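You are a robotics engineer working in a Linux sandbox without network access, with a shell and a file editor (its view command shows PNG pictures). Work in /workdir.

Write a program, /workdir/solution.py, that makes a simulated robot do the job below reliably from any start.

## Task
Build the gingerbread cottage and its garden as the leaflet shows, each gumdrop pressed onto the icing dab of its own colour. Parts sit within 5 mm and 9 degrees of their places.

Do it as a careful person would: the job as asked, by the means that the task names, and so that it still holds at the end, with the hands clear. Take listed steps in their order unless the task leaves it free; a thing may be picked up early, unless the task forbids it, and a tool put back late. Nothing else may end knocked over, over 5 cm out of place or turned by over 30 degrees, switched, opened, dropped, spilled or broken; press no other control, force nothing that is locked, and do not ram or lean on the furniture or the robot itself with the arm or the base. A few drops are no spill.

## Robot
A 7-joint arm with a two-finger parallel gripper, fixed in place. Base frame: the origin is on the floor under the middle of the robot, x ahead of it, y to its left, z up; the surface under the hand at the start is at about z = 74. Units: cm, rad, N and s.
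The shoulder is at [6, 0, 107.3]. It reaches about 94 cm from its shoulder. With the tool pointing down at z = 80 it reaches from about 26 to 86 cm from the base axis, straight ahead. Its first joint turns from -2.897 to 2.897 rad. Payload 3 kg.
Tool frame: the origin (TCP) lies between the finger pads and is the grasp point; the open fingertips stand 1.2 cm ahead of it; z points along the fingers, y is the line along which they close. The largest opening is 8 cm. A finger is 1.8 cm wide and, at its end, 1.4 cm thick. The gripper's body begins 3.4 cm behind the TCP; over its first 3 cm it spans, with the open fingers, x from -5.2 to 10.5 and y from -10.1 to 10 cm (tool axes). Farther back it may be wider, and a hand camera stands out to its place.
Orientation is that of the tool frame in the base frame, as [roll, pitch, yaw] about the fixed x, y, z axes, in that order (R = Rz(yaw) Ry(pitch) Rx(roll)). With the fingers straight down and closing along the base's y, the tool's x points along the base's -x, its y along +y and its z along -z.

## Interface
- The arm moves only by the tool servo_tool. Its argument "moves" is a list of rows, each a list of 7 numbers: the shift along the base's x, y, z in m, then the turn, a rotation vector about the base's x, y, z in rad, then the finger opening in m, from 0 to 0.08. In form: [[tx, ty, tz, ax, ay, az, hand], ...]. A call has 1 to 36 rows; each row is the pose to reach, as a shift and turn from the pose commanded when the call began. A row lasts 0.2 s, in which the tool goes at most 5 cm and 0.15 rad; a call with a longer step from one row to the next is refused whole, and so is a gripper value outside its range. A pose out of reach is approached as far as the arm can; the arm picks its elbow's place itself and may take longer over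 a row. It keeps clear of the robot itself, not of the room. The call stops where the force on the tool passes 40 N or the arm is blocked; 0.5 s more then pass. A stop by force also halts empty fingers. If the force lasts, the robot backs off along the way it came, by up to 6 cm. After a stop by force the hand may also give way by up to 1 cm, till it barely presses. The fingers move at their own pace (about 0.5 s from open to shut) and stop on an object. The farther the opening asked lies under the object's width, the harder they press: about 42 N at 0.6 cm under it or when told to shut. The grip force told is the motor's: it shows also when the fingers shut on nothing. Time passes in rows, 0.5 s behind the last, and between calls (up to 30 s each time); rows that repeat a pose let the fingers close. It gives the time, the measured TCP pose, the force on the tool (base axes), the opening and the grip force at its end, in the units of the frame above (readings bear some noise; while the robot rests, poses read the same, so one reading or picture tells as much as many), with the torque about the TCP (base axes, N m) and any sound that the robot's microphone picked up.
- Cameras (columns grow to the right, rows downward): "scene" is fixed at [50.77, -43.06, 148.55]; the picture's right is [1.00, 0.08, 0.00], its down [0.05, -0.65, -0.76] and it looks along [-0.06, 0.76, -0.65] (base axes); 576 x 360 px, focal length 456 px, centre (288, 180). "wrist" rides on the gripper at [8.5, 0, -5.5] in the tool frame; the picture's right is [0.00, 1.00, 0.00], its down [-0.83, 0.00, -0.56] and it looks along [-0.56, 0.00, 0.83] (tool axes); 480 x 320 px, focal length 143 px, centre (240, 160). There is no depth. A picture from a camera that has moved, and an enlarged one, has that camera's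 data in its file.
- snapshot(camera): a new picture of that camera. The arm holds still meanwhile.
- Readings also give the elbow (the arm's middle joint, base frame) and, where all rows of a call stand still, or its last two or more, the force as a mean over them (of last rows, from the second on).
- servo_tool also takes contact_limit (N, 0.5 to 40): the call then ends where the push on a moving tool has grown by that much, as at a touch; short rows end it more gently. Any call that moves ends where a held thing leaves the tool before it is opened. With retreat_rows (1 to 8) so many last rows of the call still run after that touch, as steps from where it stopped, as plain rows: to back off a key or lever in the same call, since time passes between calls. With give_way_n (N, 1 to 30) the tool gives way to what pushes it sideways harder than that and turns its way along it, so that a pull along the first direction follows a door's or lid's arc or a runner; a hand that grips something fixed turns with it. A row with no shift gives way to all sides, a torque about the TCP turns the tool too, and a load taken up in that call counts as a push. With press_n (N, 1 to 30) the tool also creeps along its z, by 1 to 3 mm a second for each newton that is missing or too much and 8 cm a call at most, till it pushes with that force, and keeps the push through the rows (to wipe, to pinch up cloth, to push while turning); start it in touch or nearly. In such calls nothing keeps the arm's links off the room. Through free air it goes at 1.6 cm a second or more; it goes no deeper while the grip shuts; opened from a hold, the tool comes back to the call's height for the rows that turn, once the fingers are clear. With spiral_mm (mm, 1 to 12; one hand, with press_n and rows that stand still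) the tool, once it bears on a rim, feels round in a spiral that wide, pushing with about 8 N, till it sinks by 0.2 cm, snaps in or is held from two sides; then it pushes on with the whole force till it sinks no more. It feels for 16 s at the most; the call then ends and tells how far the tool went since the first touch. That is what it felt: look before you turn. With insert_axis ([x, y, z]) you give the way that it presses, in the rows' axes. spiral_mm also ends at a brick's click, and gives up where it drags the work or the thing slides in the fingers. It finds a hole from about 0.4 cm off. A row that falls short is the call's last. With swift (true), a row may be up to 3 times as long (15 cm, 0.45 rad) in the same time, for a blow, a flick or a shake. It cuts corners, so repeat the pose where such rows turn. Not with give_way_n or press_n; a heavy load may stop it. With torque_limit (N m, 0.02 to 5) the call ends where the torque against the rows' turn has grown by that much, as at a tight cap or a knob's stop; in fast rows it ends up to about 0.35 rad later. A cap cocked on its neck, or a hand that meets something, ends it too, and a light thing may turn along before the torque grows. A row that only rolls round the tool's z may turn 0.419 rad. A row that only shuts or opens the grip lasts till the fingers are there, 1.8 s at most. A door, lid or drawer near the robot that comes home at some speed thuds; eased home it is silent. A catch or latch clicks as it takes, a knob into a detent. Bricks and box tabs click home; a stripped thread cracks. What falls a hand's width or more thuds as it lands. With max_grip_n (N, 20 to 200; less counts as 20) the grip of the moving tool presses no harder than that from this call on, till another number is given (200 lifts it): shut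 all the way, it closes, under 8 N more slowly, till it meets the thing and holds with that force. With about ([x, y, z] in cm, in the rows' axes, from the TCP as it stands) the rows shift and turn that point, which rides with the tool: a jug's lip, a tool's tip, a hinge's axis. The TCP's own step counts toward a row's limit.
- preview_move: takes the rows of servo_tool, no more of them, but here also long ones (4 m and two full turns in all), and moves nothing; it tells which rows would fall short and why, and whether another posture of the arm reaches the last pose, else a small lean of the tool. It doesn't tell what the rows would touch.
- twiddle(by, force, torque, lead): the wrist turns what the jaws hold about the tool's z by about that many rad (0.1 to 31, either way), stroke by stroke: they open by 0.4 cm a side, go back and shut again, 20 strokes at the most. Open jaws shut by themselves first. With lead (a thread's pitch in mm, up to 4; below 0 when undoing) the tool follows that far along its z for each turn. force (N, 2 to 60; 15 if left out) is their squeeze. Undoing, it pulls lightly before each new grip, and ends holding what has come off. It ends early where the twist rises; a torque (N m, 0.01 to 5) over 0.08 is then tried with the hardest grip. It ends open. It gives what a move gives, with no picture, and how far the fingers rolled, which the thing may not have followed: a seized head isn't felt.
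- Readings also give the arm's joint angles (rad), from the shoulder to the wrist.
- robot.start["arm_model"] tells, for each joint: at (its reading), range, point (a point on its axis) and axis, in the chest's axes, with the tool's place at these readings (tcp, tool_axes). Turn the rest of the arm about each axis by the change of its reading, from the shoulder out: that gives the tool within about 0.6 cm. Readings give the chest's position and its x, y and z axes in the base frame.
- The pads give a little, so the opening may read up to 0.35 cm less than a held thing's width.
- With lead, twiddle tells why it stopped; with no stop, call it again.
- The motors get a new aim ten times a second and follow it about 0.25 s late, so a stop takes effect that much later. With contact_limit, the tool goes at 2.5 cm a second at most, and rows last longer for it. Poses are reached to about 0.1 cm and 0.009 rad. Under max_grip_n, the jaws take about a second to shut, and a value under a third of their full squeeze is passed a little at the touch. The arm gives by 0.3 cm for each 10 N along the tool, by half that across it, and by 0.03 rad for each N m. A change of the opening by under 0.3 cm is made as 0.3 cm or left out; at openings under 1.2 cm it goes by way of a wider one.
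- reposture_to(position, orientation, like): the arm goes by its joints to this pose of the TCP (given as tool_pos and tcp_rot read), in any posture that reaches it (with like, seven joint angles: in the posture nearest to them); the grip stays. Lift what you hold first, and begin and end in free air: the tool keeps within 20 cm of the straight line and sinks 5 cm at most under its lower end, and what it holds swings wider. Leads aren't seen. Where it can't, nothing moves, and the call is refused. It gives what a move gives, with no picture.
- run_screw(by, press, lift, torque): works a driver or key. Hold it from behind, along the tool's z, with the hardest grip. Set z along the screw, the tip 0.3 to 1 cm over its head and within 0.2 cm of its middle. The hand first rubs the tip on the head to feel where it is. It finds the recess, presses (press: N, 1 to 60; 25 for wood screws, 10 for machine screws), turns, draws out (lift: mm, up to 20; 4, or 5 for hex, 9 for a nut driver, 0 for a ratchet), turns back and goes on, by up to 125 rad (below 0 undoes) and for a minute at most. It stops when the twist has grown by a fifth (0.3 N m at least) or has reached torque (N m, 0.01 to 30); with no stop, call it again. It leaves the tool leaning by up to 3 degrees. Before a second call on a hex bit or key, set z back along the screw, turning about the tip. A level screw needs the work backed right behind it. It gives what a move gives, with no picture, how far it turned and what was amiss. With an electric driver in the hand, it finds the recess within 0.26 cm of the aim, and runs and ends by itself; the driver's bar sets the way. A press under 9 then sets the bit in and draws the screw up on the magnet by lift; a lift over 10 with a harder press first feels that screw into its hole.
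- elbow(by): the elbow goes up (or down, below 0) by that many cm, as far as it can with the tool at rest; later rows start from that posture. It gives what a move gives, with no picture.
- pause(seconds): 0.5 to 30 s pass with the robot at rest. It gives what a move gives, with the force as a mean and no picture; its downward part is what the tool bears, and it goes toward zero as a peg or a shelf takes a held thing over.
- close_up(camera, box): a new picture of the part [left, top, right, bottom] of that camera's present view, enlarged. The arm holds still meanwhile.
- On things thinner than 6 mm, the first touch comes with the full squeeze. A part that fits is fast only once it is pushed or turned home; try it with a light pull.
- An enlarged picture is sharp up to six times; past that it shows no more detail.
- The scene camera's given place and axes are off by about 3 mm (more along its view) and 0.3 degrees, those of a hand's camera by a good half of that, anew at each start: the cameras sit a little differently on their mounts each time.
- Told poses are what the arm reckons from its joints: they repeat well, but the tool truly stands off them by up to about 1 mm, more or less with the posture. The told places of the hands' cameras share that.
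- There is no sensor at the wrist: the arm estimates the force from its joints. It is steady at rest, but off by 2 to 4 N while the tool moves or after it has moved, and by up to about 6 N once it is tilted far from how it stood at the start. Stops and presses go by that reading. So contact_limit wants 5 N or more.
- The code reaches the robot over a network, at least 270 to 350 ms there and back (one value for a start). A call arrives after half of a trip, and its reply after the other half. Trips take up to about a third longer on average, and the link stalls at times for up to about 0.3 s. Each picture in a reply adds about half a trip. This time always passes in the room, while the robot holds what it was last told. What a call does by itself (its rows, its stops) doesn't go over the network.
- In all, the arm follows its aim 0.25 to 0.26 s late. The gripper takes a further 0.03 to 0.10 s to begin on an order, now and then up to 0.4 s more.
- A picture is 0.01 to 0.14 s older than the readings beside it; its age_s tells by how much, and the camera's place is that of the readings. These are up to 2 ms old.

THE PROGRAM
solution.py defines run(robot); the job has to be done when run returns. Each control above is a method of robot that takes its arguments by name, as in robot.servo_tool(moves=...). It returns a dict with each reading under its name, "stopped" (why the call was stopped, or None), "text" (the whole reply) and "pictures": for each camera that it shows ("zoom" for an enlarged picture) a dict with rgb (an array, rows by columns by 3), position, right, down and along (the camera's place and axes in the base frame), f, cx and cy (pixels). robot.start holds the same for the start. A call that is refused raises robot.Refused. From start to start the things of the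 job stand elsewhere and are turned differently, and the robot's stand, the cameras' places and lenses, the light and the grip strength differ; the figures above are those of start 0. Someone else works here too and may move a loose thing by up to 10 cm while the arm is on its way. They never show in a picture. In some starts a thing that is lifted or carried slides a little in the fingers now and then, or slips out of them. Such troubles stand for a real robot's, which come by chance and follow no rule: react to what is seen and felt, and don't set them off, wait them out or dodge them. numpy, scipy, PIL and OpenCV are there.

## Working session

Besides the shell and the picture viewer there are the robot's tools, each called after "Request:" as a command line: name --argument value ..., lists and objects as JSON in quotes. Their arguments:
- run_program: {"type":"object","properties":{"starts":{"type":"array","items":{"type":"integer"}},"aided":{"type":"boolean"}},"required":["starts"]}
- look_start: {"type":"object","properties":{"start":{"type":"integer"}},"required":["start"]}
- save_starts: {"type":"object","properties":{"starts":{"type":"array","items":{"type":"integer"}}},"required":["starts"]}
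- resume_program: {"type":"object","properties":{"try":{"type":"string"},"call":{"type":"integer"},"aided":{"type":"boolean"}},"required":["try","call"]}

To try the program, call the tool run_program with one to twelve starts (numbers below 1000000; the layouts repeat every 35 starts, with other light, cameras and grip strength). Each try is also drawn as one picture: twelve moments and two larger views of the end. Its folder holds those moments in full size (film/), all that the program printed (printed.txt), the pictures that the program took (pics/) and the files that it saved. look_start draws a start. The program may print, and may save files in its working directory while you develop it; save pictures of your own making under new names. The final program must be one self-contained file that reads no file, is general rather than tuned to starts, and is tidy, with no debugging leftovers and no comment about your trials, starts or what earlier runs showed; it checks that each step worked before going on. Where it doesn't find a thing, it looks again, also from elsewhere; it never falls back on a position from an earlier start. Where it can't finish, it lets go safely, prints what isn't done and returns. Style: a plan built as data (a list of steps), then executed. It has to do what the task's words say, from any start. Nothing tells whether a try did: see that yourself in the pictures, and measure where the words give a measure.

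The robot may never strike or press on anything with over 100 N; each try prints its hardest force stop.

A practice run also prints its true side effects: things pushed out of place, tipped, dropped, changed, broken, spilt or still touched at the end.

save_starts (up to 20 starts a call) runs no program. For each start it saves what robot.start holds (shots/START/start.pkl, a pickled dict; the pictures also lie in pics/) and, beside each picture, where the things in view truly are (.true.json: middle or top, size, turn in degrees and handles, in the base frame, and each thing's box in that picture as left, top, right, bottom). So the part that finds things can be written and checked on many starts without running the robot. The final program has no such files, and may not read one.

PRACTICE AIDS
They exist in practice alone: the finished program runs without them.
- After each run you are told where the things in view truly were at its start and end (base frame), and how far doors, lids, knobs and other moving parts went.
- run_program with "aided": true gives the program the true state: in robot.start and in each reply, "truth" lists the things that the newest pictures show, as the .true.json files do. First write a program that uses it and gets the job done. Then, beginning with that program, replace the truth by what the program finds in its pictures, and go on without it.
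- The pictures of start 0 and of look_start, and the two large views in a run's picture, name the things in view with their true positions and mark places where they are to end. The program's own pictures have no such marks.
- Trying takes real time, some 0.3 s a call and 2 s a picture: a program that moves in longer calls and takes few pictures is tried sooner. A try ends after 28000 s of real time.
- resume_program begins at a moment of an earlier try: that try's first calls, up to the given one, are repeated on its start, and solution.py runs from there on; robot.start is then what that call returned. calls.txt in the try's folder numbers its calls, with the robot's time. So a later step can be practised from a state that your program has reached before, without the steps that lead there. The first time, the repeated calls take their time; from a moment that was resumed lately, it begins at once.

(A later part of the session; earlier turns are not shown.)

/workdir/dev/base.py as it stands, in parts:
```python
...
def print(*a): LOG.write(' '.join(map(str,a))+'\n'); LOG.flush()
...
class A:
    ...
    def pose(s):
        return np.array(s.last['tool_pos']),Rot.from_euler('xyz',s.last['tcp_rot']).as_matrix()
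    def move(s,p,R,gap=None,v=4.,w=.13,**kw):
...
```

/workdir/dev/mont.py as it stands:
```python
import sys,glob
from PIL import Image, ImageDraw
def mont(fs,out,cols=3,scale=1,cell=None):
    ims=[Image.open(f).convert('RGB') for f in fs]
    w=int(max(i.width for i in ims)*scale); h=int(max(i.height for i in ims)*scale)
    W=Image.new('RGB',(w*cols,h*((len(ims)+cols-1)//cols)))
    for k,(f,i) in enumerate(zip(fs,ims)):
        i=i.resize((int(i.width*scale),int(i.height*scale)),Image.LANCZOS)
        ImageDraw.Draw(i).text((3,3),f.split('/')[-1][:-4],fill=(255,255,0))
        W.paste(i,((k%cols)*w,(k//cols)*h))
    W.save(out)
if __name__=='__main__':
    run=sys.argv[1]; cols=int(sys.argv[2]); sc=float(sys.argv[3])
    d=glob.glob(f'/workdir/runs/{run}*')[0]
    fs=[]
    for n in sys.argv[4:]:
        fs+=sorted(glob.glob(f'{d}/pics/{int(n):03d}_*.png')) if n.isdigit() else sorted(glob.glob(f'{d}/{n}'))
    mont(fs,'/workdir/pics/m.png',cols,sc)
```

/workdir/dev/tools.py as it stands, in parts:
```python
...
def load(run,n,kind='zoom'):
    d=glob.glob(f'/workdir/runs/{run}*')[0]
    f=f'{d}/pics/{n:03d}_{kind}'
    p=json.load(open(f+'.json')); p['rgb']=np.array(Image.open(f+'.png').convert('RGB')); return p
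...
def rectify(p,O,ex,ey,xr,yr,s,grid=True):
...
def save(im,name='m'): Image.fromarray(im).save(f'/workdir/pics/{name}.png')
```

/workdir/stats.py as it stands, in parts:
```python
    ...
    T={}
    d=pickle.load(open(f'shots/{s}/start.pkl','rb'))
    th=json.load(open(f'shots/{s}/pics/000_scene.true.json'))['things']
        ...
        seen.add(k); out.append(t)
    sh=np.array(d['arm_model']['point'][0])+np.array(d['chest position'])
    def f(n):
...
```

View /workdir/start0/pics/000_scene.png

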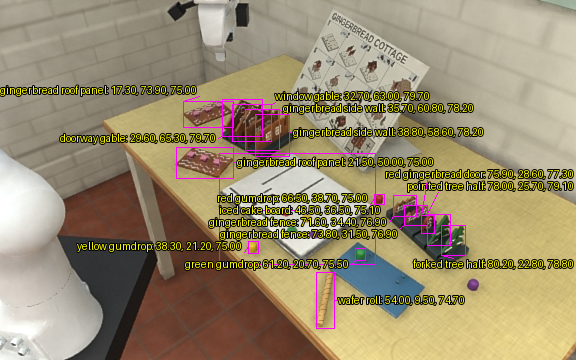

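```bash
cd /workdir; cat shots/0/pics/000_scene.true.json | head -60; cat dev/r2.py; ls runs; python3 dev/mont.py 022 1 1.6 18 46 74
```

```text
{"time_s": 0.0, "things": [{"name": "iced cake board", "centre": [46.5, 36.5, 75.1], "size": [29.0, 24.0, 2.2], "yaw": -43.0, "tilt": 0, "foot_top_z": [74.0, 76.2], "box": [219, 153, 375, 264]}, {"name": "gingerbread side wall", "centre": [35.7, 60.8, 78.2], "size": [12.8, 0.6, 6.9], "yaw": 54.0, "tilt": 0, "foot_top_z": [74.8, 81.7], "box": [245, 109, 279, 150]}, {"name": "doorway gable", "centre": [29.6, 65.3, 79.7], "size": [15.6, 0.6, 9.8], "yaw": 54.0, "tilt": 0, "foot_top_z": [74.8, 84.6], "box": [222, 99, 262, 136]}, {"name": "gingerbread roof panel", "centre": [21.5, 50.0, 75.0], "size": [8.3, 12.8, 2.0], "yaw": -109.0, "tilt": 0, "foot_top_z": [74.0, 76.0], "box": [176, 147, 233, 178]}, {"name": "gingerbread fence", "centre": [71.6, 34.4, 76.9], "size": [6.0, 0.6, 4.2], "yaw": 36.0, "tilt": 0, "foot_top_z": [74.8, 79.0], "box": [393, 195, 416, 216]}, {"name": "gingerbread side wall", "centre": [38.8, 58.6, 78.2], "size": [12.8, 0.6, 6.9], "yaw": 54.0, "tilt": 0, "foot_top_z": [74.8, 81.7], "box": [255, 114, 289, 156]}, {"name": "window gable", "centre": [32.7, 63.0, 79.7], "size": [15.6, 0.6, 9.8], "yaw": 54.0, "tilt": 0, "foot_top_z": [74.8, 84.6], "box": [232, 104, 271, 141]}, {"name": "gingerbread roof panel", "centre": [17.3, 73.9, 75.0], "size": [8.3, 12.8, 2.0], "yaw": -48.0, "tilt": 0, "foot_top_z": [74.0, 76.0], "box": [183, 101, 233, 127]}, {"name": "gingerbread fence", "centre": [73.8, 31.5, 76.9], "size": [6.0, 0.6, 4.2], "yaw": 36.0, "tilt": 0, "foot_top_z": [74.8, 79.0], "box": [404, 205, 427, 225]}, {"name": "forked tree half", "centre": [80.2, 22.8, 78.8], "size": [6.4, 0.6, 8.0], "yaw": 36.0, "tilt": 0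, "foot_top_z": [74.8, 82.8], "box": [441, 225, 465, 255]}, {"name": "pointed tree half", "centre": [78.0, 25.7, 79.1], "size": [6.4, 0.6, 8.6], "yaw": 36.0, "tilt": 0, "foot_top_z": [74.8, 83.4], "box": [427, 214, 450, 245]}, {"name": "red gingerbread door", "centre": [75.9, 28.6, 77.3], "size": [2.4, 0.6, 5.1], "yaw": 36.0, "tilt": 0, "foot_top_z": [74.8, 79.9], "box": [421, 215, 434, 233]}, {"name": "wafer roll", "centre": [54.0, 9.5, 74.7], "size": [1.4, 12.0, 1.4], "yaw": -9.0, "tilt": 0, "foot_top_z": [74.0, 75.4], "box": [316, 272, 334, 328]}, {"name": "red gumdrop", "centre": [66.5, 38.7, 75.0], "size": [2.1, 2.1, 2.0], "yaw": -114.0, "tilt": 0, "foot_top_z": [74.0, 75.9], "box": [374, 194, 384, 204]}, {"name": "yellow gumdrop", "centre": [38.3, 21.2, 75.0], "size": [2.1, 2.1, 2.0], "yaw": -45.0, "tilt": 0, "foot_top_z": [74.0, 75.9], "box": [248, 241, 258, 253]}, {"name": "green gumdrop", "centre": [61.2, 20.7, 75.5], "size": [2.1, 2.1, 2.0], "yaw": 50.0, "tilt": 0, "foot_top_z": [74.5, 76.4], "box": [355, 248, 365, 260]}]}def run(robot):
    a=A(robot)
    S=robot.start['pictures']['scene']
    T=robot.start['truth']
    def G(g,**kw):
        a.gap=g; r=a.last=robot.servo_tool(moves=[[0,0,0,0,0,0,g/100]],**kw)
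        print('G',r['finger_gap'],r['finger_force'],'heard' in r['text'])
    def sz(P,rad):
        q=np.array([S['right'],S['down'],S['along']])@(np.array(P)-S['position']); u=S['cx']+S['f']*q[0]/q[2]; v=S['cy']+S['f']*q[1]/q[2]; h=S['f']*rad/q[2]
        return robot.close_up(camera='scene',box=[max(0,u-1.6*h),max(0,v-h),min(576,u+1.6*h),min(360,v+h)])
    log=[]
    for name,dz in (('doorway',.2),('window',.2),('side wall',.2)):
        t=min([t for t in T if name in t['name']],key=lambda t:abs(t['centre'][1]))
        R=orient(np.radians(t['yaw'])); g=np.array(t['centre']); g[2]=t['foot_top_z'][1]-dz
        a.move([g[0],g[1],98],R,gap=2.2)
        a.move(g+[0,0,3],R); G(0); G(1.5)
        a.zoom(t['centre'],7)
        a.move(g,R,contact_limit=8)
        G(.46)
        pg=a.pose()
        a.move(g+[0,0,4],R,v=1)
        a.move([g[0],g[1],100],R,v=2)
        robot.snapshot(camera='wrist')
        a.zoom(a.pose()[0]-[0,0,t['size'][2]/2],7)
        P=np.array([58,-5,112.]); y=np.array(S['position'])-P; y/=np.linalg.norm(y)
        z=np.array([1,0,0.]); z-=y*(z@y); z/=np.linalg.norm(z)
        a.move([55,15,110],orient(0),v=2)
        Rs=np.stack([np.cross(y,z),y,z],1)
        a.move(P,Rs,v=2,w=.08)
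        sz(P+z*t['size'][2]/2.4,6.5)
        log.append((name,t,pg,a.pose()))
        a.move([55,0,110],orient(0),v=2,w=.08)
        a.move([g[0],g[1],100],R,v=2)
        a.move(pg[0]+[0,0,3],R); a.move(pg[0]+[0,0,3],R)
        a.move(pg[0],R,contact_limit=8)
        G(1.5)
        a.move([g[0],g[1],98],R)
    # micro moves
    for P,psi in (([50,5,84],0),([55,12,84],1.5)):
        R=orient(psi); a.move([P[0],P[1],98],R); a.move(P,R)
        rng=np.random.default_rng(0); M=[]
        for k in range(50):
            d=rng.normal(size=3)*rng.choice([.02,.05,.15]); n=int(rng.choice([1,3]))
            p0,R0=a.pose(); t0=a.last['clock']
            a.last=robot.servo_tool(moves=[[*(d*j/n/100),0,0,0,.015] for j in range(1,n+1)])
            p1,R1=a.pose()
            print('MICRO',n,np.round(d,2),np.round(p1-p0-d,2),np.round(Rot.from_matrix(R1@R0.T).as_rotvec()*1000),round(a.last['clock']-t0,1))
    pickle.dump(log,open('log.pkl','wb'))
003_start3
004_start3
005_start20
006_start20
007_start20
008_start20
009_start20
010_start20
011_start20
011_start26
011_start27
012_start20
013_start1
013_start20
013_start55
014_start20
014_start55
015_start20
016_start20
016_start55
016_start90
017_start1
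017_start16
017_start19
017_start26
017_start27
017_start7
018_start20
019_start1
019_start19
019_start26
019_start27
019_start45
019_start57
019_start64
019_start7
020_start1
020_start19
020_start27
020_start57
020_start64
021_start1
021_start19
021_start27
021_start57
021_start64
022_start20
```

View /workdir/pics/m.png

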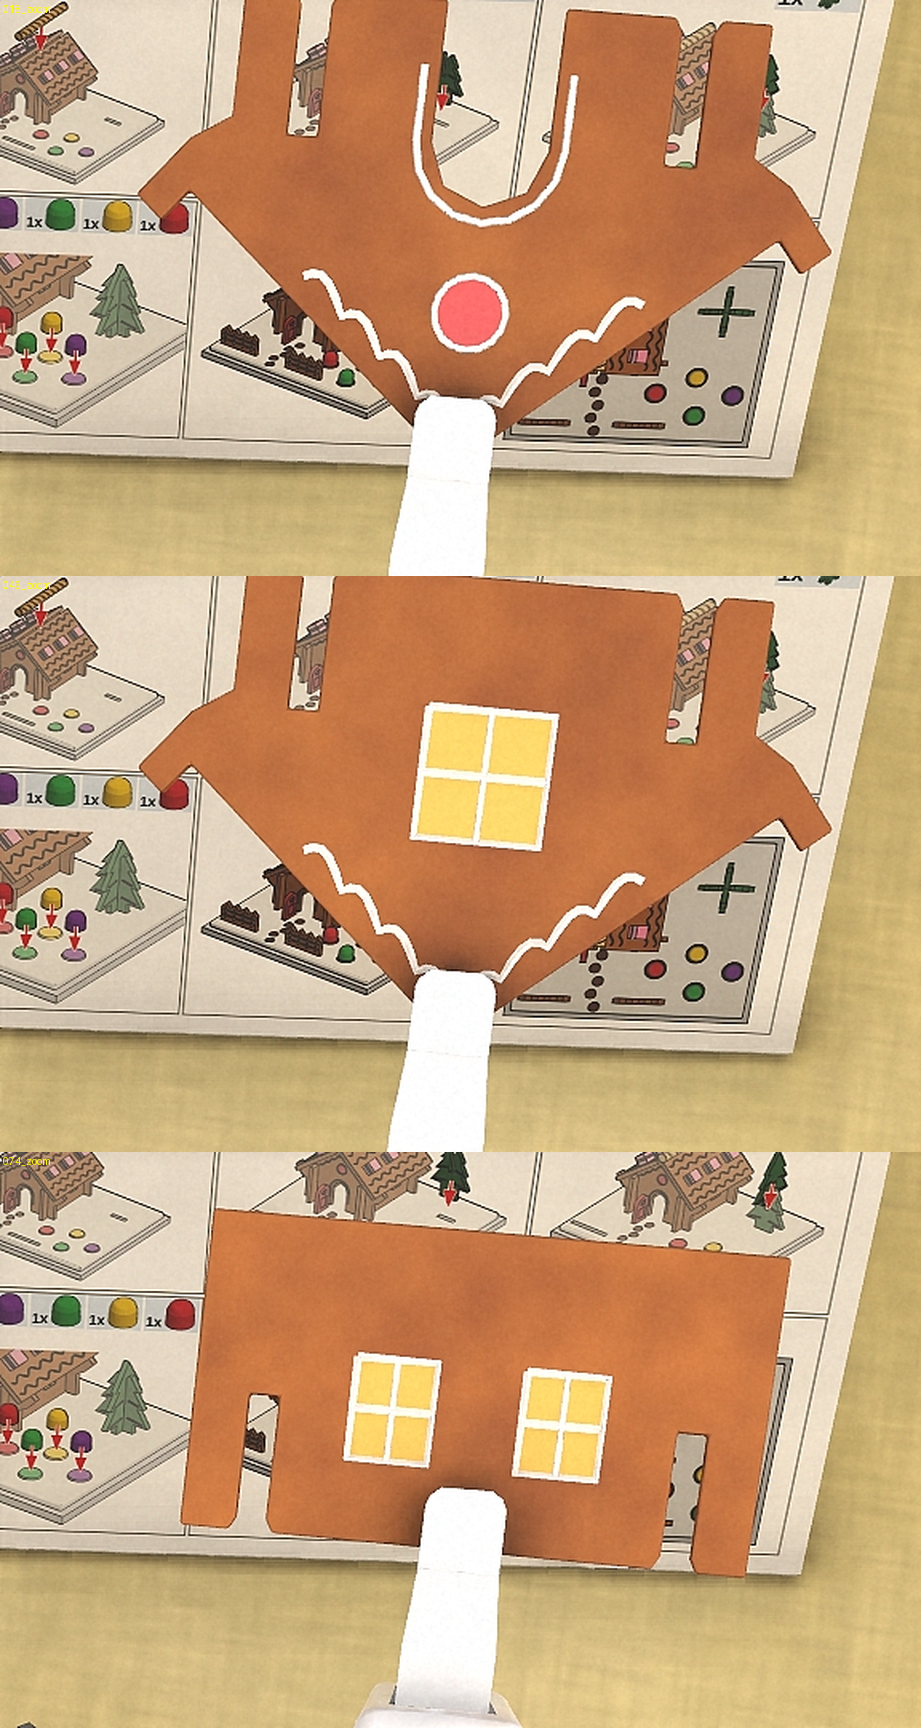

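```bash
cd /workdir; cat > dev/o1.py <<'E'
import sys; sys.path.insert(0,'dev')
from tools import *
import pickle
L=pickle.load(open('runs/022_start20/log.pkl','rb'))
for (name,t,pg,pp),n in zip(L,(18,46,74)):
    p=load('022',n); P,R=pp
    print(name,t['size'],pg[0],t['centre'],t['foot_top_z'])
    O=P+R[:,1]*0.3
    im=rectify(p,O,R[:,0],-R[:,2],(-8.5,8.5),(-10.5,1),60,grid=False)
    a=im.astype(float)
    m=((a[...,0]-a[...,2])/(a[...,0]+1)>.5)&((a[...,0]-a[...,1])/(a[...,0]+1)>.25)
    m=cv2.morphologyEx(m.astype(np.uint8),cv2.MORPH_OPEN,np.ones((3,3)))
    c=max(cv2.findContours(m,cv2.RETR_EXTERNAL,cv2.CHAIN_APPROX_NONE)[0],key=len)
    ap=cv2.approxPolyDP(c,2.5,True)[:,0]
    print([(round(u/60-8.5,2),round(1-v/60,2)) for u,v in ap.tolist()])
    save(rectify(p,O,R[:,0],-R[:,2],(-8.5,8.5),(-10.5,1),50),'o%d'%n)
E
python3 dev/o1.py
```

```text
doorway [15.6, 0.6, 9.8] [63.2  38.87 84.46] [63.2, 38.8, 79.7] [74.8, 84.6]
[(-7.97, -5.58), (-7.62, -6.08), (-6.9, -6.9), (-6.02, -7.47), (-6.02, -8.45), (-6.13, -8.7), (-6.03, -8.77), (-6.02, -10.15), (-5.95, -10.22), (-5.0, -10.2), (-4.75, -9.87), (-4.8, -7.18), (-4.7, -7.1), (-4.2, -7.1), (-4.1, -7.17), (-4.08, -9.83), (-4.13, -9.88), (-3.9, -10.2), (-1.58, -10.18), (-1.57, -7.17), (-1.22, -6.32), (-0.25, -5.9), (0.63, -6.25), (1.07, -7.2), (1.07, -8.07), (1.03, -8.1), (0.92, -7.93), (0.82, -8.18), (1.07, -8.22), (1.02, -8.25), (1.07, -8.8), (1.02, -9.1), (1.07, -9.12), (1.1, -10.2), (3.55, -10.0), (3.62, -9.1), (3.58, -7.17), (3.65, -7.08), (4.23, -7.08), (4.28, -7.17), (4.3, -8.3), (4.25, -8.35), (4.32, -9.93), (5.53, -9.85), (5.53, -7.38), (6.4, -6.83), (7.43, -5.62), (7.45, -5.5), (6.9, -5.07), (6.87, -4.82), (6.52, -4.77), (6.33, -4.82), (6.27, -4.9), (6.3, -5.25), (6.52, -5.45), (6.35, -5.65), (6.23, -5.67), (4.02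, -3.83), (4.02, -3.75), (3.77, -3.53), (3.78, -3.28), (3.62, -3.27), (3.52, -3.33), (3.32, -3.23), (3.05, -2.95), (3.05, -2.73), (2.98, -2.88), (2.87, -2.78), (2.85, -2.62), (2.67, -2.63), (2.58, -2.53), (2.48, -2.55), (2.08, -2.15), (1.95, -2.1), (0.75, -1.1), (0.7, -1.1), (0.75, -1.15), (0.7, -1.17), (0.72, -1.33), (0.58, -1.62), (0.75, -1.63), (1.12, -2.3), (1.3, -2.47), (1.6, -2.4), (1.72, -2.45), (2.13, -3.17), (2.23, -3.25), (2.63, -3.2), (3.02, -3.88), (3.18, -4.05), (3.52, -3.98), (3.6, -4.13), (3.53, -4.23), (3.4, -4.28), (3.08, -4.25), (2.77, -3.92), (2.57, -3.47), (2.18, -3.48), (1.9, -3.27), (1.6, -2.65), (1.47, -2.7), (1.18, -2.67), (0.88, -2.37), (0.63, -1.87), (0.3, -1.9), (0.15, -1.78), (-0.3, -1.78), (-0.32, -1.83), (-0.43, -1.78), (-0.48, -1.85), (-0.5, -1.8), (-0.65, -1.8), (-0.98, -1.92), (-1.18, -1.85), (-1.48, -2.45), (-1.73, -2.68), (-2.13, -2.65), (-2.45, -3.28), (-2.7, -3.5), (-3.08, -3.47), (-3.35, -4.02), (-3.67, -4.3), (-3.82, -4.32), (-4.1, -4.23), (-4.13, -4.18), (-4.03, -4.02), (-3.87, -4.08), (-3.67, -4.03), (-3.18, -3.23), (-2.75, -3.25), (-2.55, -3.02), (-2.22, -2.4), (-1.85, -2.48), (-1.62, -2.23), (-1.3, -1.65), (-1.05, -1.65), (-1.2, -1.37), (-1.23, -1.05), (-1.6, -1.37), (-1.7, -1.33), (-1.83, -1.57), (-2.87, -2.43), (-2.97, -2.27), (-2.97, -2.35), (-3.05, -2.37), (-3.07, -2.55), (-3.18, -2.57), (-3.4, -2.87), (-3.4, -2.63), (-3.72, -2.6), (-4.1, -2.67), (-4.18, -2.62), (-4.28, -2.7), (-4.35, -2.68), (-4.32, -2.63), (-4.47, -2.65), (-4.55, -2.8), (-4.48, -2.77), (-4.45, -2.88), (-4.55, -2.83), (-4.53, -2.92), (-4.6, -2.98), (-4.62, -2.87), (-4.67, -2.88), (-4.67, -2.97), (-4.53, -3.03), (-4.57, -3.22), (-4.48, -3.3), (-4.55, -3.37), (-4.63, -3.25), (-4.63, -3.35), (-4.55, -3.37), (-4.57, -3.43), (-4.47, -3.42), (-4.48, -3.57), (-4.57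, -3.5), (-4.52, -3.67), (-4.67, -3.93), (-6.73, -5.7), (-6.83, -5.72), (-7.35, -5.12), (-7.55, -5.18)]
window [15.6, 0.6, 9.8] [62.22 35.14 84.42] [62.2, 35.2, 79.7] [74.8, 84.6]
[(-8.0, -5.55), (-6.97, -6.83), (-6.07, -7.38), (-6.05, -8.47), (-6.15, -8.68), (-6.05, -8.72), (-6.05, -9.33), (-6.13, -9.53), (-6.05, -9.62), (-6.03, -10.17), (-5.02, -10.17), (-4.8, -9.88), (-4.82, -7.12), (-4.23, -7.07), (-4.13, -7.15), (-4.17, -7.5), (-4.12, -7.6), (-4.15, -9.85), (-3.95, -10.17), (0.52, -10.17), (0.55, -10.22), (3.52, -9.98), (3.58, -8.07), (3.55, -7.15), (3.68, -7.08), (4.17, -7.08), (4.23, -7.13), (4.23, -9.87), (4.43, -9.92), (5.48, -9.83), (5.48, -7.42), (6.37, -6.87), (7.42, -5.62), (7.38, -5.47), (6.88, -5.08), (6.85, -4.78), (6.48, -4.73), (6.32, -4.78), (6.25, -4.97), (6.28, -5.22), (6.53, -5.42), (6.27, -5.7), (4.0, -3.83), (3.97, -3.72), (3.65, -3.43), (3.78, -3.42), (3.75, -3.23), (3.47, -3.32), (3.37, -3.2), (3.28, -3.22), (3.0, -2.85), (2.85, -2.8), (2.82, -2.57), (2.77, -2.57), (2.78, -2.72), (2.72, -2.58), (2.65, -2.62), (2.55, -2.53), (2.47, -2.55), (2.1, -2.23), (2.08, -2.15), (1.93, -2.1), (0.73, -1.08), (0.67, -1.12), (0.7, -1.37), (0.58, -1.62), (0.73, -1.63), (1.13, -2.33), (1.32, -2.47), (1.68, -2.42), (2.17, -3.22), (2.28, -3.27), (2.62, -3.2), (3.02, -3.92), (3.17, -4.05), (3.5, -4.0), (3.57, -4.13), (3.52, -4.23), (3.28, -4.3), (3.05, -4.25), (2.8, -4.02), (2.52, -3.45), (2.17, -3.48), (1.92, -3.3), (1.7, -2.97), (1.58, -2.63), (1.43, -2.7), (1.23, -2.68), (1.05, -2.57), (0.82, -2.28), (0.63, -1.85), (0.35, -1.9), (0.0, -1.8), (-0.05, -1.85), (-0.18, -1.8), (-0.17, -1.87), (-0.73, -1.82), (-0.93, -1.9), (-1.2, -1.83), (-1.3, -2.13), (-1.58, -2.53), (-1.77, -2.68), (-2.15, -2.65), (-2.47, -3.27), (-2.7, -3.47), (-2.95, -3.5), (-3.08, -3.43), (-3.42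, -4.07), (-3.63, -4.25), (-3.92, -4.28), (-4.12, -4.22), (-4.15, -4.15), (-4.05, -3.98), (-3.75, -4.05), (-3.6, -3.92), (-3.18, -3.2), (-2.82, -3.25), (-2.67, -3.15), (-2.2, -2.38), (-2.03, -2.47), (-1.83, -2.45), (-1.68, -2.32), (-1.3, -1.63), (-1.12, -1.63), (-1.22, -1.37), (-1.2, -1.02), (-1.63, -1.37), (-1.72, -1.32), (-1.78, -1.5), (-2.9, -2.43), (-3.07, -2.25), (-3.08, -2.52), (-3.17, -2.53), (-3.27, -2.68), (-3.35, -2.68), (-3.33, -2.77), (-3.4, -2.83), (-3.45, -2.82), (-3.4, -2.77), (-3.43, -2.62), (-3.62, -2.62), (-3.53, -2.57), (-4.05, -2.58), (-4.15, -2.65), (-4.33, -2.6), (-4.33, -2.68), (-4.37, -2.62), (-4.48, -2.62), (-4.47, -2.67), (-4.57, -2.73), (-4.47, -2.85), (-4.57, -2.83), (-4.5, -2.97), (-4.58, -3.2), (-4.52, -3.3), (-4.6, -3.45), (-4.47, -3.37), (-4.58, -3.48), (-4.53, -3.63), (-4.68, -3.9), (-6.75, -5.65), (-6.87, -5.67), (-7.4, -5.07), (-7.57, -5.13)]
side wall [12.8, 0.6, 6.9] [60.21 27.94 81.57] [60.2, 27.9, 78.2] [74.8, 81.7]
[(-6.63, -0.4), (-6.65, -7.15), (-6.6, -7.22), (-4.8, -7.27), (-4.47, -7.22), (-4.05, -7.28), (-3.98, -7.23), (6.08, -7.28), (6.08, -5.9), (6.13, -5.63), (6.12, -0.45), (5.05, -0.43), (4.95, -0.57), (4.88, -0.78), (4.88, -2.18), (4.83, -2.25), (4.88, -3.3), (4.8, -3.4), (4.47, -3.42), (4.4, -3.35), (4.27, -3.35), (4.18, -3.17), (4.2, -0.72), (4.02, -0.43), (0.73, -0.4), (0.68, -0.45), (0.7, -1.22), (0.6, -1.53), (0.33, -1.77), (-0.6, -1.78), (-0.83, -1.77), (-1.1, -1.58), (-1.2, -1.38), (-1.2, -0.42), (-4.5, -0.37), (-4.68, -0.65), (-4.68, -1.28), (-4.75, -1.33), (-4.75, -1.43), (-4.68, -1.45), (-4.68, -1.85), (-4.78, -2.08), (-4.68, -2.47), (-4.75, -2.72), (-4.7, -3.27), (-4.78, -3.35), (-5.28, -3.35), (-5.38, -3.27), (-5.37, -2.5), (-5.3, -2.35), (-5.38, -2.27), (-5.33, -1.8), (-5.37, -0.63), (-5.58, -0.33), (-6.52, -0.33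)]
```

```bash
cd /workdir; python3 - <<'E'
import sys; sys.path.insert(0,'dev')
from mont import mont
import glob
fs=[glob.glob(f'runs/{r}*/pics/{n:03d}_*.png')[0] for r,n in (('005',89),('005',112),('005',135),('011_start20',99),('004',30),('004',32))]
mont(fs,'pics/m.png',2,1.2)
E
grep -n "" runs/005_start20/calls.txt | sed -n '80,92p;110,114p;133,137p' | cut -c1-200; ls runs/005_start20 runs/011_start20 runs/004_start3; cat runs/005_start20/pics/089_zoom.json
```

```text
80:80 156.4 s servo_tool
81:81 158.5 s servo_tool
82:82 159.6 s servo_tool
83:83 161.2 s servo_tool
84:84 161.6 s snapshot
85:85 163.7 s servo_tool
86:86 165.7 s servo_tool
87:87 171.2 s servo_tool
88:88 171.6 s close_up
89:89 172.1 s close_up
90:90 177.8 s servo_tool
91:91 180.1 s servo_tool
92:92 181.9 s servo_tool
110:110 216.7 s servo_tool
111:111 219.3 s servo_tool
112:112 220.3 s servo_tool
113:113 222.4 s servo_tool
114:114 223.5 s servo_tool
runs/004_start3:
calls.txt
film
film.png
pics
printed.txt
solution.py

runs/005_start20:
calls.txt
film
film.png
log.pkl
pics
printed.txt
solution.py

runs/011_start20:
calls.txt
film
film.png
log.pkl
log.txt
pics
printed.txt
solution.py
{"position": [14.92, 0.56, 186.74], "right": [0.1522, -0.9883, 0.0], "down": [-0.9514, -0.1466, -0.2708], "along": [0.2676, 0.0412, -0.9626], "f": 3291.4, "cx": -304.3, "cy": 909.5, "age_s": 0.116}
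```

View /workdir/pics/m.png

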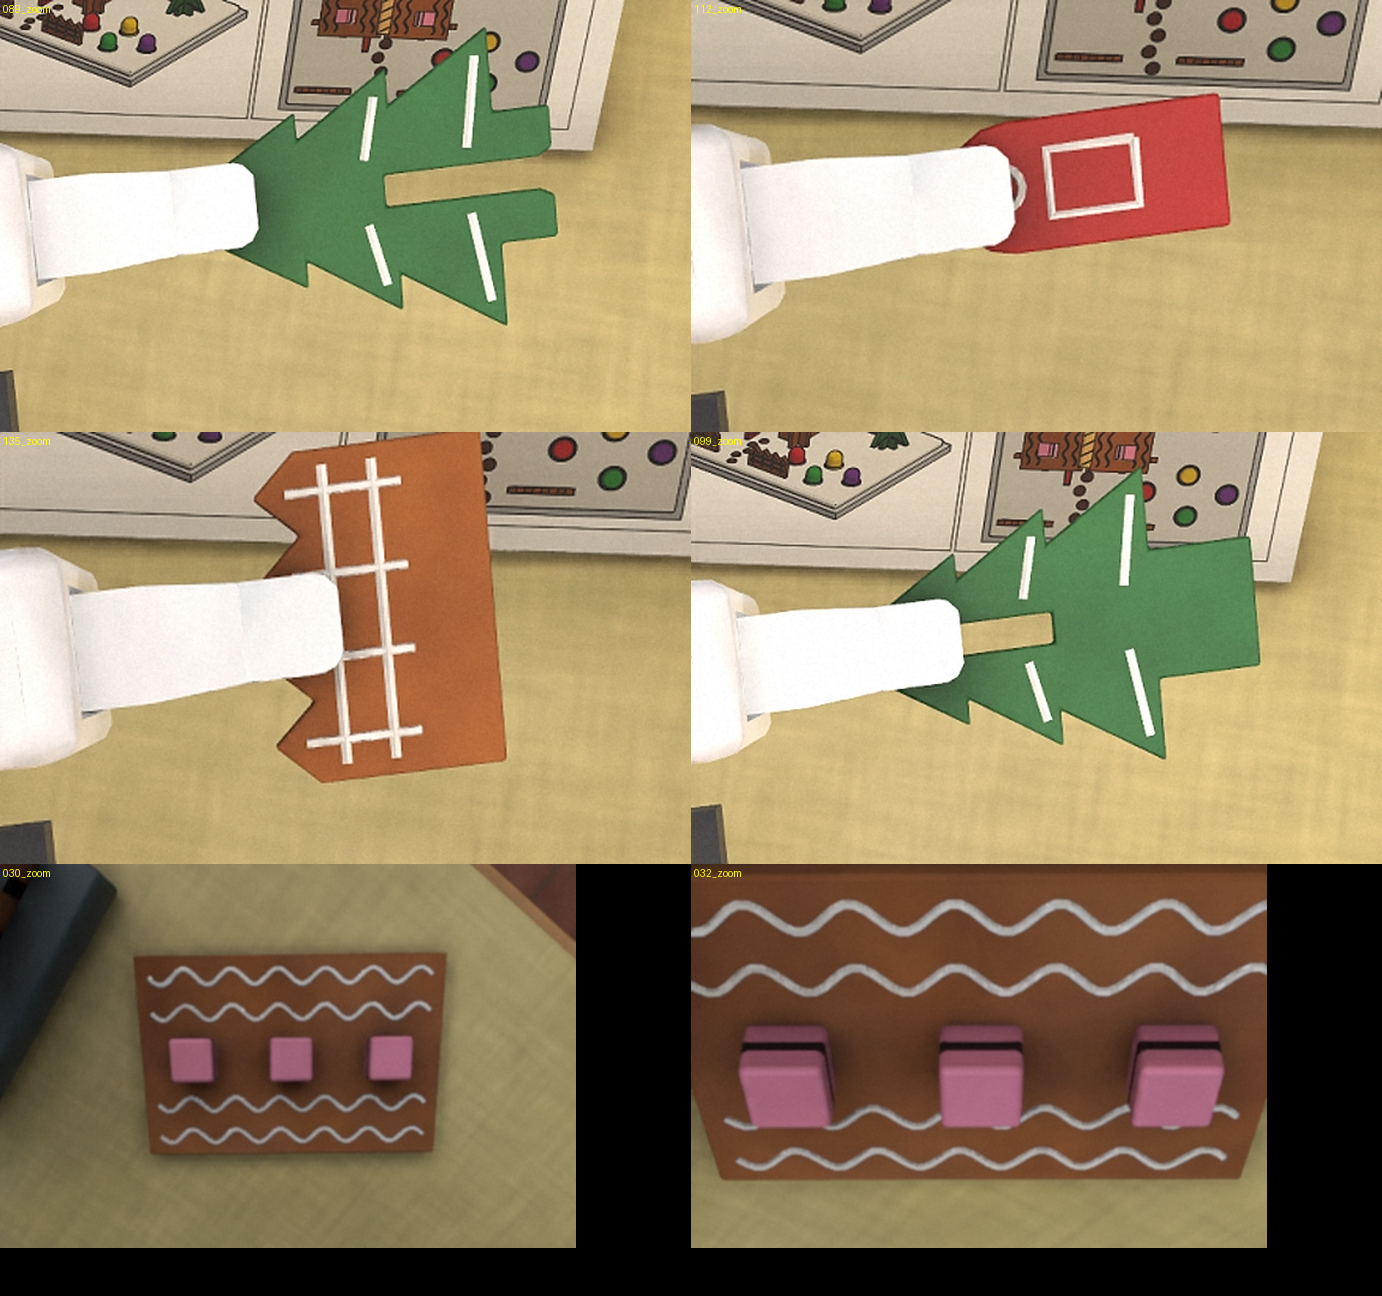

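```bash
cd /workdir; cat > dev/o2.py <<'E'
import sys; sys.path.insert(0,'dev')
from tools import *
from scipy.optimize import least_squares
# picked corners in montage (scale 1.2) -> rectify on the plane facing the camera
def go(run,n,off,pts,W,ia,ib):
    p=load(run,n); R=np.array([p['right'],p['down'],p['along']]).T
    uv=(np.array(pts,float)-off)/1.2
    d=np.c_[(uv[:,0]-p['cx'])/p['f'],(uv[:,1]-p['cy'])/p['f'],np.ones(len(uv))]@R.T
    nrm=d.mean(0); nrm/=np.linalg.norm(nrm)
    X=d/(d@nrm)[:,None]
    ex=X[ib]-X[ia]; s=W/np.linalg.norm(ex); ex/=np.linalg.norm(ex); ez=np.cross(nrm,ex)
    o=(X[ia]+X[ib])/2
    Q=np.c_[(X-o)@ex,(X-o)@ez]*s
    print(np.round(Q,2).tolist())
go('005',89,(0,0),[(486,28),(507,325),(492,110),(503,243),(548,104),(557,235),(551,145),(555,195),(540,155),(543,188),(384,174),(387,207),(388,105),(402,275),(385,69),(403,309),(297,140),(307,264),(294,114),(307,288),(229,162),(232,252)],6.4,0,1)
go('011_start20',99,(691,432),[(1139,467),(1166,759),(1149,549),(1161,677),(1250,536),(1260,665),(1045,547),(1062,710),(1042,510),(1063,744),(957,580),(969,702),(955,554),(970,724),(1052,613),(1055,643),(890,604),(897,690)],6.4,0,1)
go('005',112,(691,0),[(1218,94),(1231,225),(1005,122),(1018,254),(977,131),(988,250),(962,146)],2.4,0,1)
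go('005',135,(0,432),[(479,424),(507,760),(293,452),(322,783),(254,499),(277,747),(298,536),(313,701)],6.0,0,1)
E
python3 dev/o2.py;  python3 dev/mont.py 004 2 1.4 3 5 6 7 11 12
```

```text
[[-3.2, -0.0], [3.2, -0.0], [-1.45, -0.0], [1.42, -0.04], [-1.43, -1.2], [1.38, -1.2], [-0.56, -1.21], [0.52, -1.22], [-0.37, -0.96], [0.34, -0.97], [-0.36, 2.41], [0.35, 2.4], [-1.83, 2.21], [1.86, 2.19], [-2.6, 2.22], [2.6, 2.22], [-1.32, 4.23], [1.38, 4.23], [-1.89, 4.25], [1.91, 4.27], [-1.03, 5.75], [0.93, 5.85]]
[[-3.2, 0.0], [3.2, 0.0], [-1.41, -0.05], [1.39, -0.06], [-1.39, -2.24], [1.42, -2.22], [-1.78, 2.2], [1.82, 2.17], [-2.58, 2.18], [2.57, 2.22], [-1.33, 4.19], [1.37, 4.2], [-1.9, 4.18], [1.86, 4.23], [-0.33, 2.18], [0.34, 2.18], [-1.02, 5.72], [0.89, 5.77]]
[[-1.2, 0.0], [1.2, 0.0], [-1.26, 3.92], [1.18, 3.95], [-1.17, 4.45], [1.02, 4.49], [-0.94, 4.76]]
[[-3.0, -0.0], [3.0, -0.0], [-2.94, 3.34], [3.01, 3.36], [-2.21, 4.12], [2.27, 4.12], [-1.45, 3.39], [1.52, 3.39]]
```

View /workdir/pics/m.png

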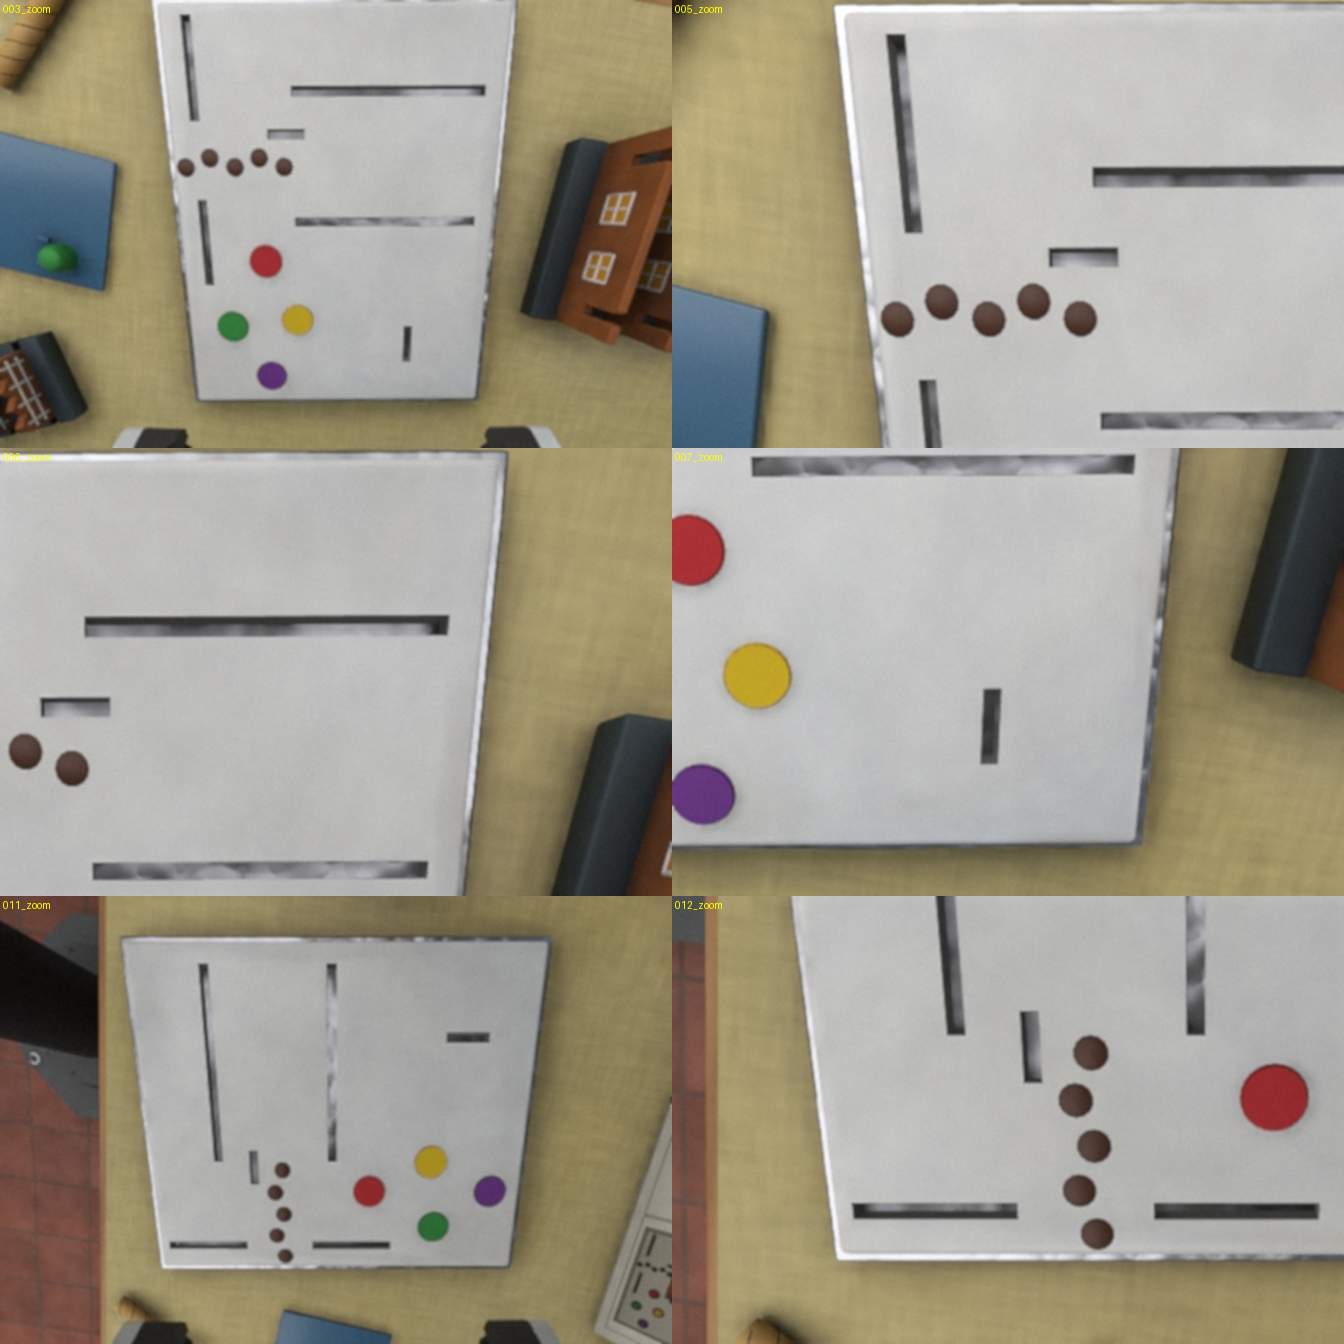

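```bash
cd /workdir; cat > dev/o3.py <<'E'
import sys; sys.path.insert(0,'dev')
from tools import *
import pickle
def tr(s):
    T=[]
    for k in ('scene','wrist'):
        for t in json.load(open(f'shots/{s}/pics/000_{k}.true.json'))['things']:
            if not any(t['name']==u['name'] and t['centre']==u['centre'] for u in T): T.append(t)
    return T
if __name__=='__main__':
  ims=[]
  for s in range(35):
    st=pickle.load(open(f'shots/{s}/start.pkl','rb')); T=tr(s)
    b=[t for t in T if 'board' in t['name']][0]; a=np.radians(b['yaw'])
    p=st['pictures']['scene']
    im=rectify(p,[b['centre'][0],b['centre'][1],76],[np.cos(a),np.sin(a),0],[-np.sin(a),np.cos(a),0],(-16,16),(-13,13),6,grid=False)
    cv2.putText(im,str(s),(2,12),0,.5,(255,0,0),1)
    ims.append(im)
    c=np.array(b['centre'][:2])-[6,0]
    print(s,len(T),b['centre'],b['yaw'],'r,az',round(np.hypot(*c)),round(np.degrees(np.arctan2(c[1],c[0]))),np.round(st['tool_pos']).tolist(),np.round(st['chest position'],1).tolist())
  save(np.vstack([np.hstack(ims[i*7:i*7+7]) for i in range(5)]))
E
python3 dev/o3.py
```

```text
0 16 [46.5, 36.5, 75.1] -43.0 r,az 55 42 [31.0, 47.0, 109.0] [-0.0, -0.0, 107.3]
1 16 [43.9, 35.8, 75.1] -44.0 r,az 52 43 [39.0, 23.0, 103.0] [-0.0, 0.0, 107.3]
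2 16 [48.6, 41.7, 75.1] 73.0 r,az 60 44 [39.0, 14.0, 101.0] [0.0, -0.0, 107.3]
3 16 [48.3, 31.2, 75.1] 54.0 r,az 53 36 [54.0, -6.0, 106.0] [0.0, -0.0, 107.3]
4 16 [50.1, 36.3, 75.1] -42.0 r,az 57 39 [46.0, 12.0, 101.0] [-0.0, 0.0, 107.3]
5 16 [42.9, 51.3, 75.1] 127.0 r,az 63 54 [53.0, 6.0, 106.0] [-0.0, 0.0, 107.3]
6 16 [70.0, 0.0, 75.1] -90.0 r,az 64 0 [44.0, -15.0, 101.0] [-0.0, -0.0, 107.3]
7 16 [42.8, 43.3, 75.1] -51.0 r,az 57 50 [39.0, -4.0, 104.0] [0.0, -0.0, 107.3]
8 16 [52.5, 47.0, 75.1] -41.0 r,az 66 45 [37.0, 39.0, 108.0] [0.0, -0.0, 107.3]
9 16 [49.2, 38.3, 75.1] -140.0 r,az 58 42 [16.0, 36.0, 102.0] [0.0, -0.0, 107.3]
10 16 [52.9, -3.9, 75.1] 15.0 r,az 47 -5 [40.0, -9.0, 105.0] [-0.0, -0.0, 107.3]
11 16 [57.1, 38.8, 75.1] -45.0 r,az 64 37 [38.0, 31.0, 102.0] [0.0, 0.0, 107.3]
12 16 [39.7, 46.5, 75.1] 145.0 r,az 57 54 [45.0, 3.0, 107.0] [0.0, -0.0, 107.3]
13 16 [36.1, 57.0, 75.1] 142.0 r,az 64 62 [4.0, 41.0, 100.0] [0.0, 0.0, 107.3]
14 16 [48.5, 56.1, 75.1] -44.0 r,az 70 53 [1.0, 53.0, 108.0] [-0.0, -0.0, 107.3]
15 16 [36.5, 42.6, 75.1] 116.0 r,az 52 54 [46.0, 18.0, 100.0] [-0.0, 0.0, 107.3]
16 16 [34.5, 39.3, 75.1] -131.0 r,az 49 54 [8.0, 38.0, 101.0] [0.0, 0.0, 107.3]
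17 16 [48.1, 44.4, 75.1] -43.0 r,az 61 47 [49.0, -4.0, 105.0] [-0.0, -0.0, 107.3]
18 16 [51.9, 50.2, 75.1] -44.0 r,az 68 48 [38.0, 32.0, 106.0] [-0.0, -0.0, 107.3]
19 16 [39.3, 48.5, 75.1] 136.0 r,az 59 56 [40.0, 13.0, 104.0] [0.0, -0.0, 107.3]
20 16 [51.3, 7.1, 75.1] 6.0 r,az 46 9 [40.0, 27.0, 105.0] [0.0, -0.0, 107.3]
21 16 [54.6, 42.7, 75.1] -49.0 r,az 65 41 [12.0, 42.0, 102.0] [0.0, 0.0, 107.3]
22 16 [48.2, 36.4, 75.1] 54.0 r,az 56 41 [38.0, 32.0, 109.0] [-0.0, -0.0, 107.3]
23 16 [48.7, 44.6, 75.1] -48.0 r,az 62 46 [4.0, 38.0, 107.0] [-0.0, -0.0, 107.3]
24 16 [38.0, 57.0, 75.1] 55.0 r,az 65 61 [44.0, 21.0, 102.0] [0.0, -0.0, 107.3]
25 16 [46.6, 54.2, 75.1] -39.0 r,az 68 53 [24.0, 40.0, 107.0] [0.0, -0.0, 107.3]
26 16 [46.8, 31.6, 75.1] 46.0 r,az 52 38 [39.0, 33.0, 103.0] [-0.0, -0.0, 107.3]
27 16 [45.8, 38.3, 75.1] -136.0 r,az 55 44 [40.0, 10.0, 102.0] [-0.0, -0.0, 107.3]
28 16 [54.3, 40.3, 75.1] -128.0 r,az 63 40 [39.0, 24.0, 102.0] [-0.0, 0.0, 107.3]
29 16 [42.7, 39.1, 75.1] -46.0 r,az 54 47 [36.0, 32.0, 103.0] [-0.0, -0.0, 107.3]
30 16 [49.8, 37.0, 75.1] -43.0 r,az 57 40 [43.0, 22.0, 101.0] [0.0, 0.0, 107.3]
31 16 [47.2, 50.0, 75.1] -141.0 r,az 65 51 [5.0, 43.0, 101.0] [0.0, 0.0, 107.3]
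32 16 [53.8, 47.3, 75.1] -53.0 r,az 67 45 [34.0, 41.0, 106.0] [0.0, 0.0, 107.3]
33 16 [33.3, 48.0, 75.1] -45.0 r,az 55 60 [7.0, 43.0, 101.0] [-0.0, -0.0, 107.3]
34 16 [39.9, 38.8, 75.1] -131.0 r,az 52 49 [42.0, 7.0, 109.0] [0.0, -0.0, 107.3]
```

View /workdir/pics/m.png

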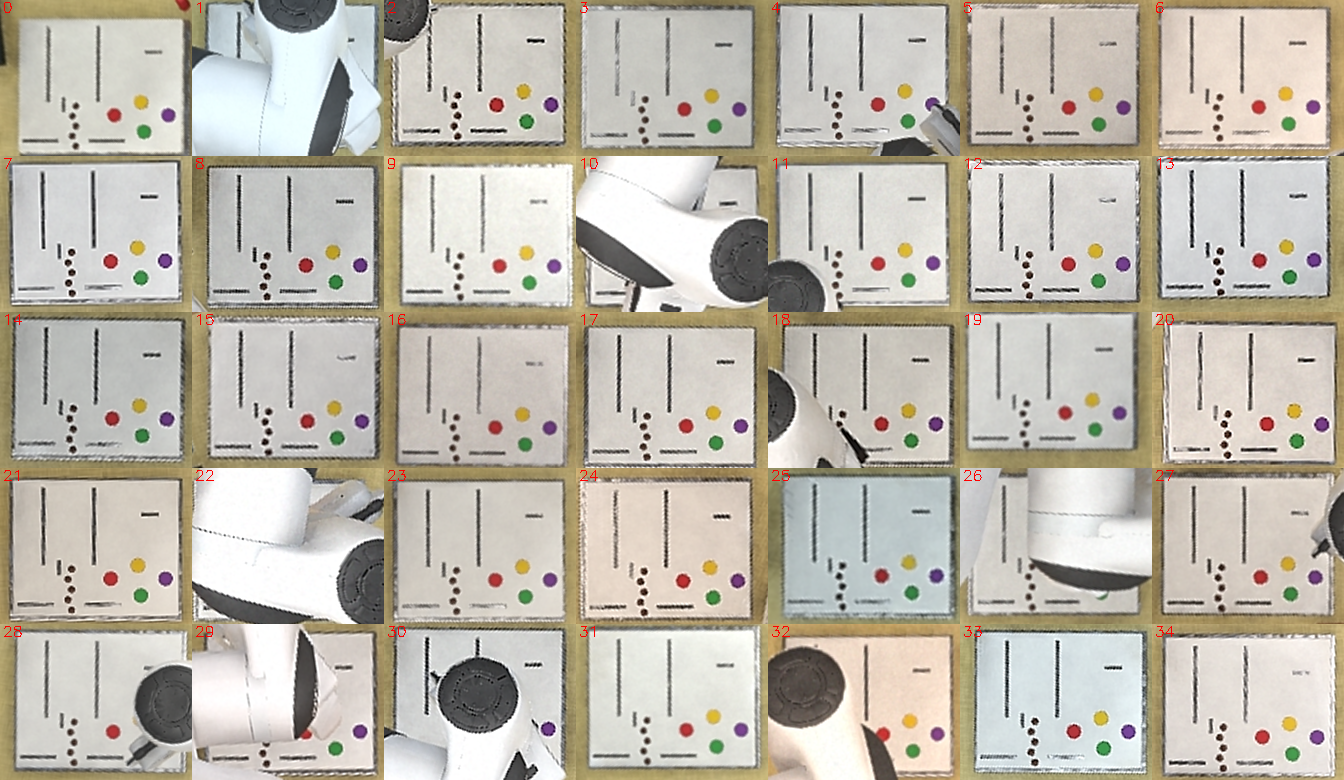

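```bash
cd /workdir; cat > dev/o4.py <<'E'
import sys; sys.path.insert(0,'dev')
from tools import *
from o3 import tr
import pickle
ims=[]
for s in map(int,sys.argv[1:]):
    st=pickle.load(open(f'shots/{s}/start.pkl','rb')); T=tr(s)
    b=[t for t in T if 'board' in t['name']][0]
    c=np.array(b['centre'][:2])-[6,0]; a=np.arctan2(c[1],c[0])
    p=st['pictures']['scene']
    im=rectify(p,[6,0,75],[np.sin(a),-np.cos(a),0],[np.cos(a),np.sin(a),0],(-62,62),(15,105),3.6,grid=False)
    cv2.putText(im,str(s),(2,12),0,.5,(255,0,0),1)
    ims.append(im)
save(np.vstack([np.hstack(ims[i*3:i*3+3]) for i in range(len(ims)//3)]))
E
python3 dev/o4.py 3 6 9 13 14 16 20 24 25 28 31 34
```

```text
(no output)
```

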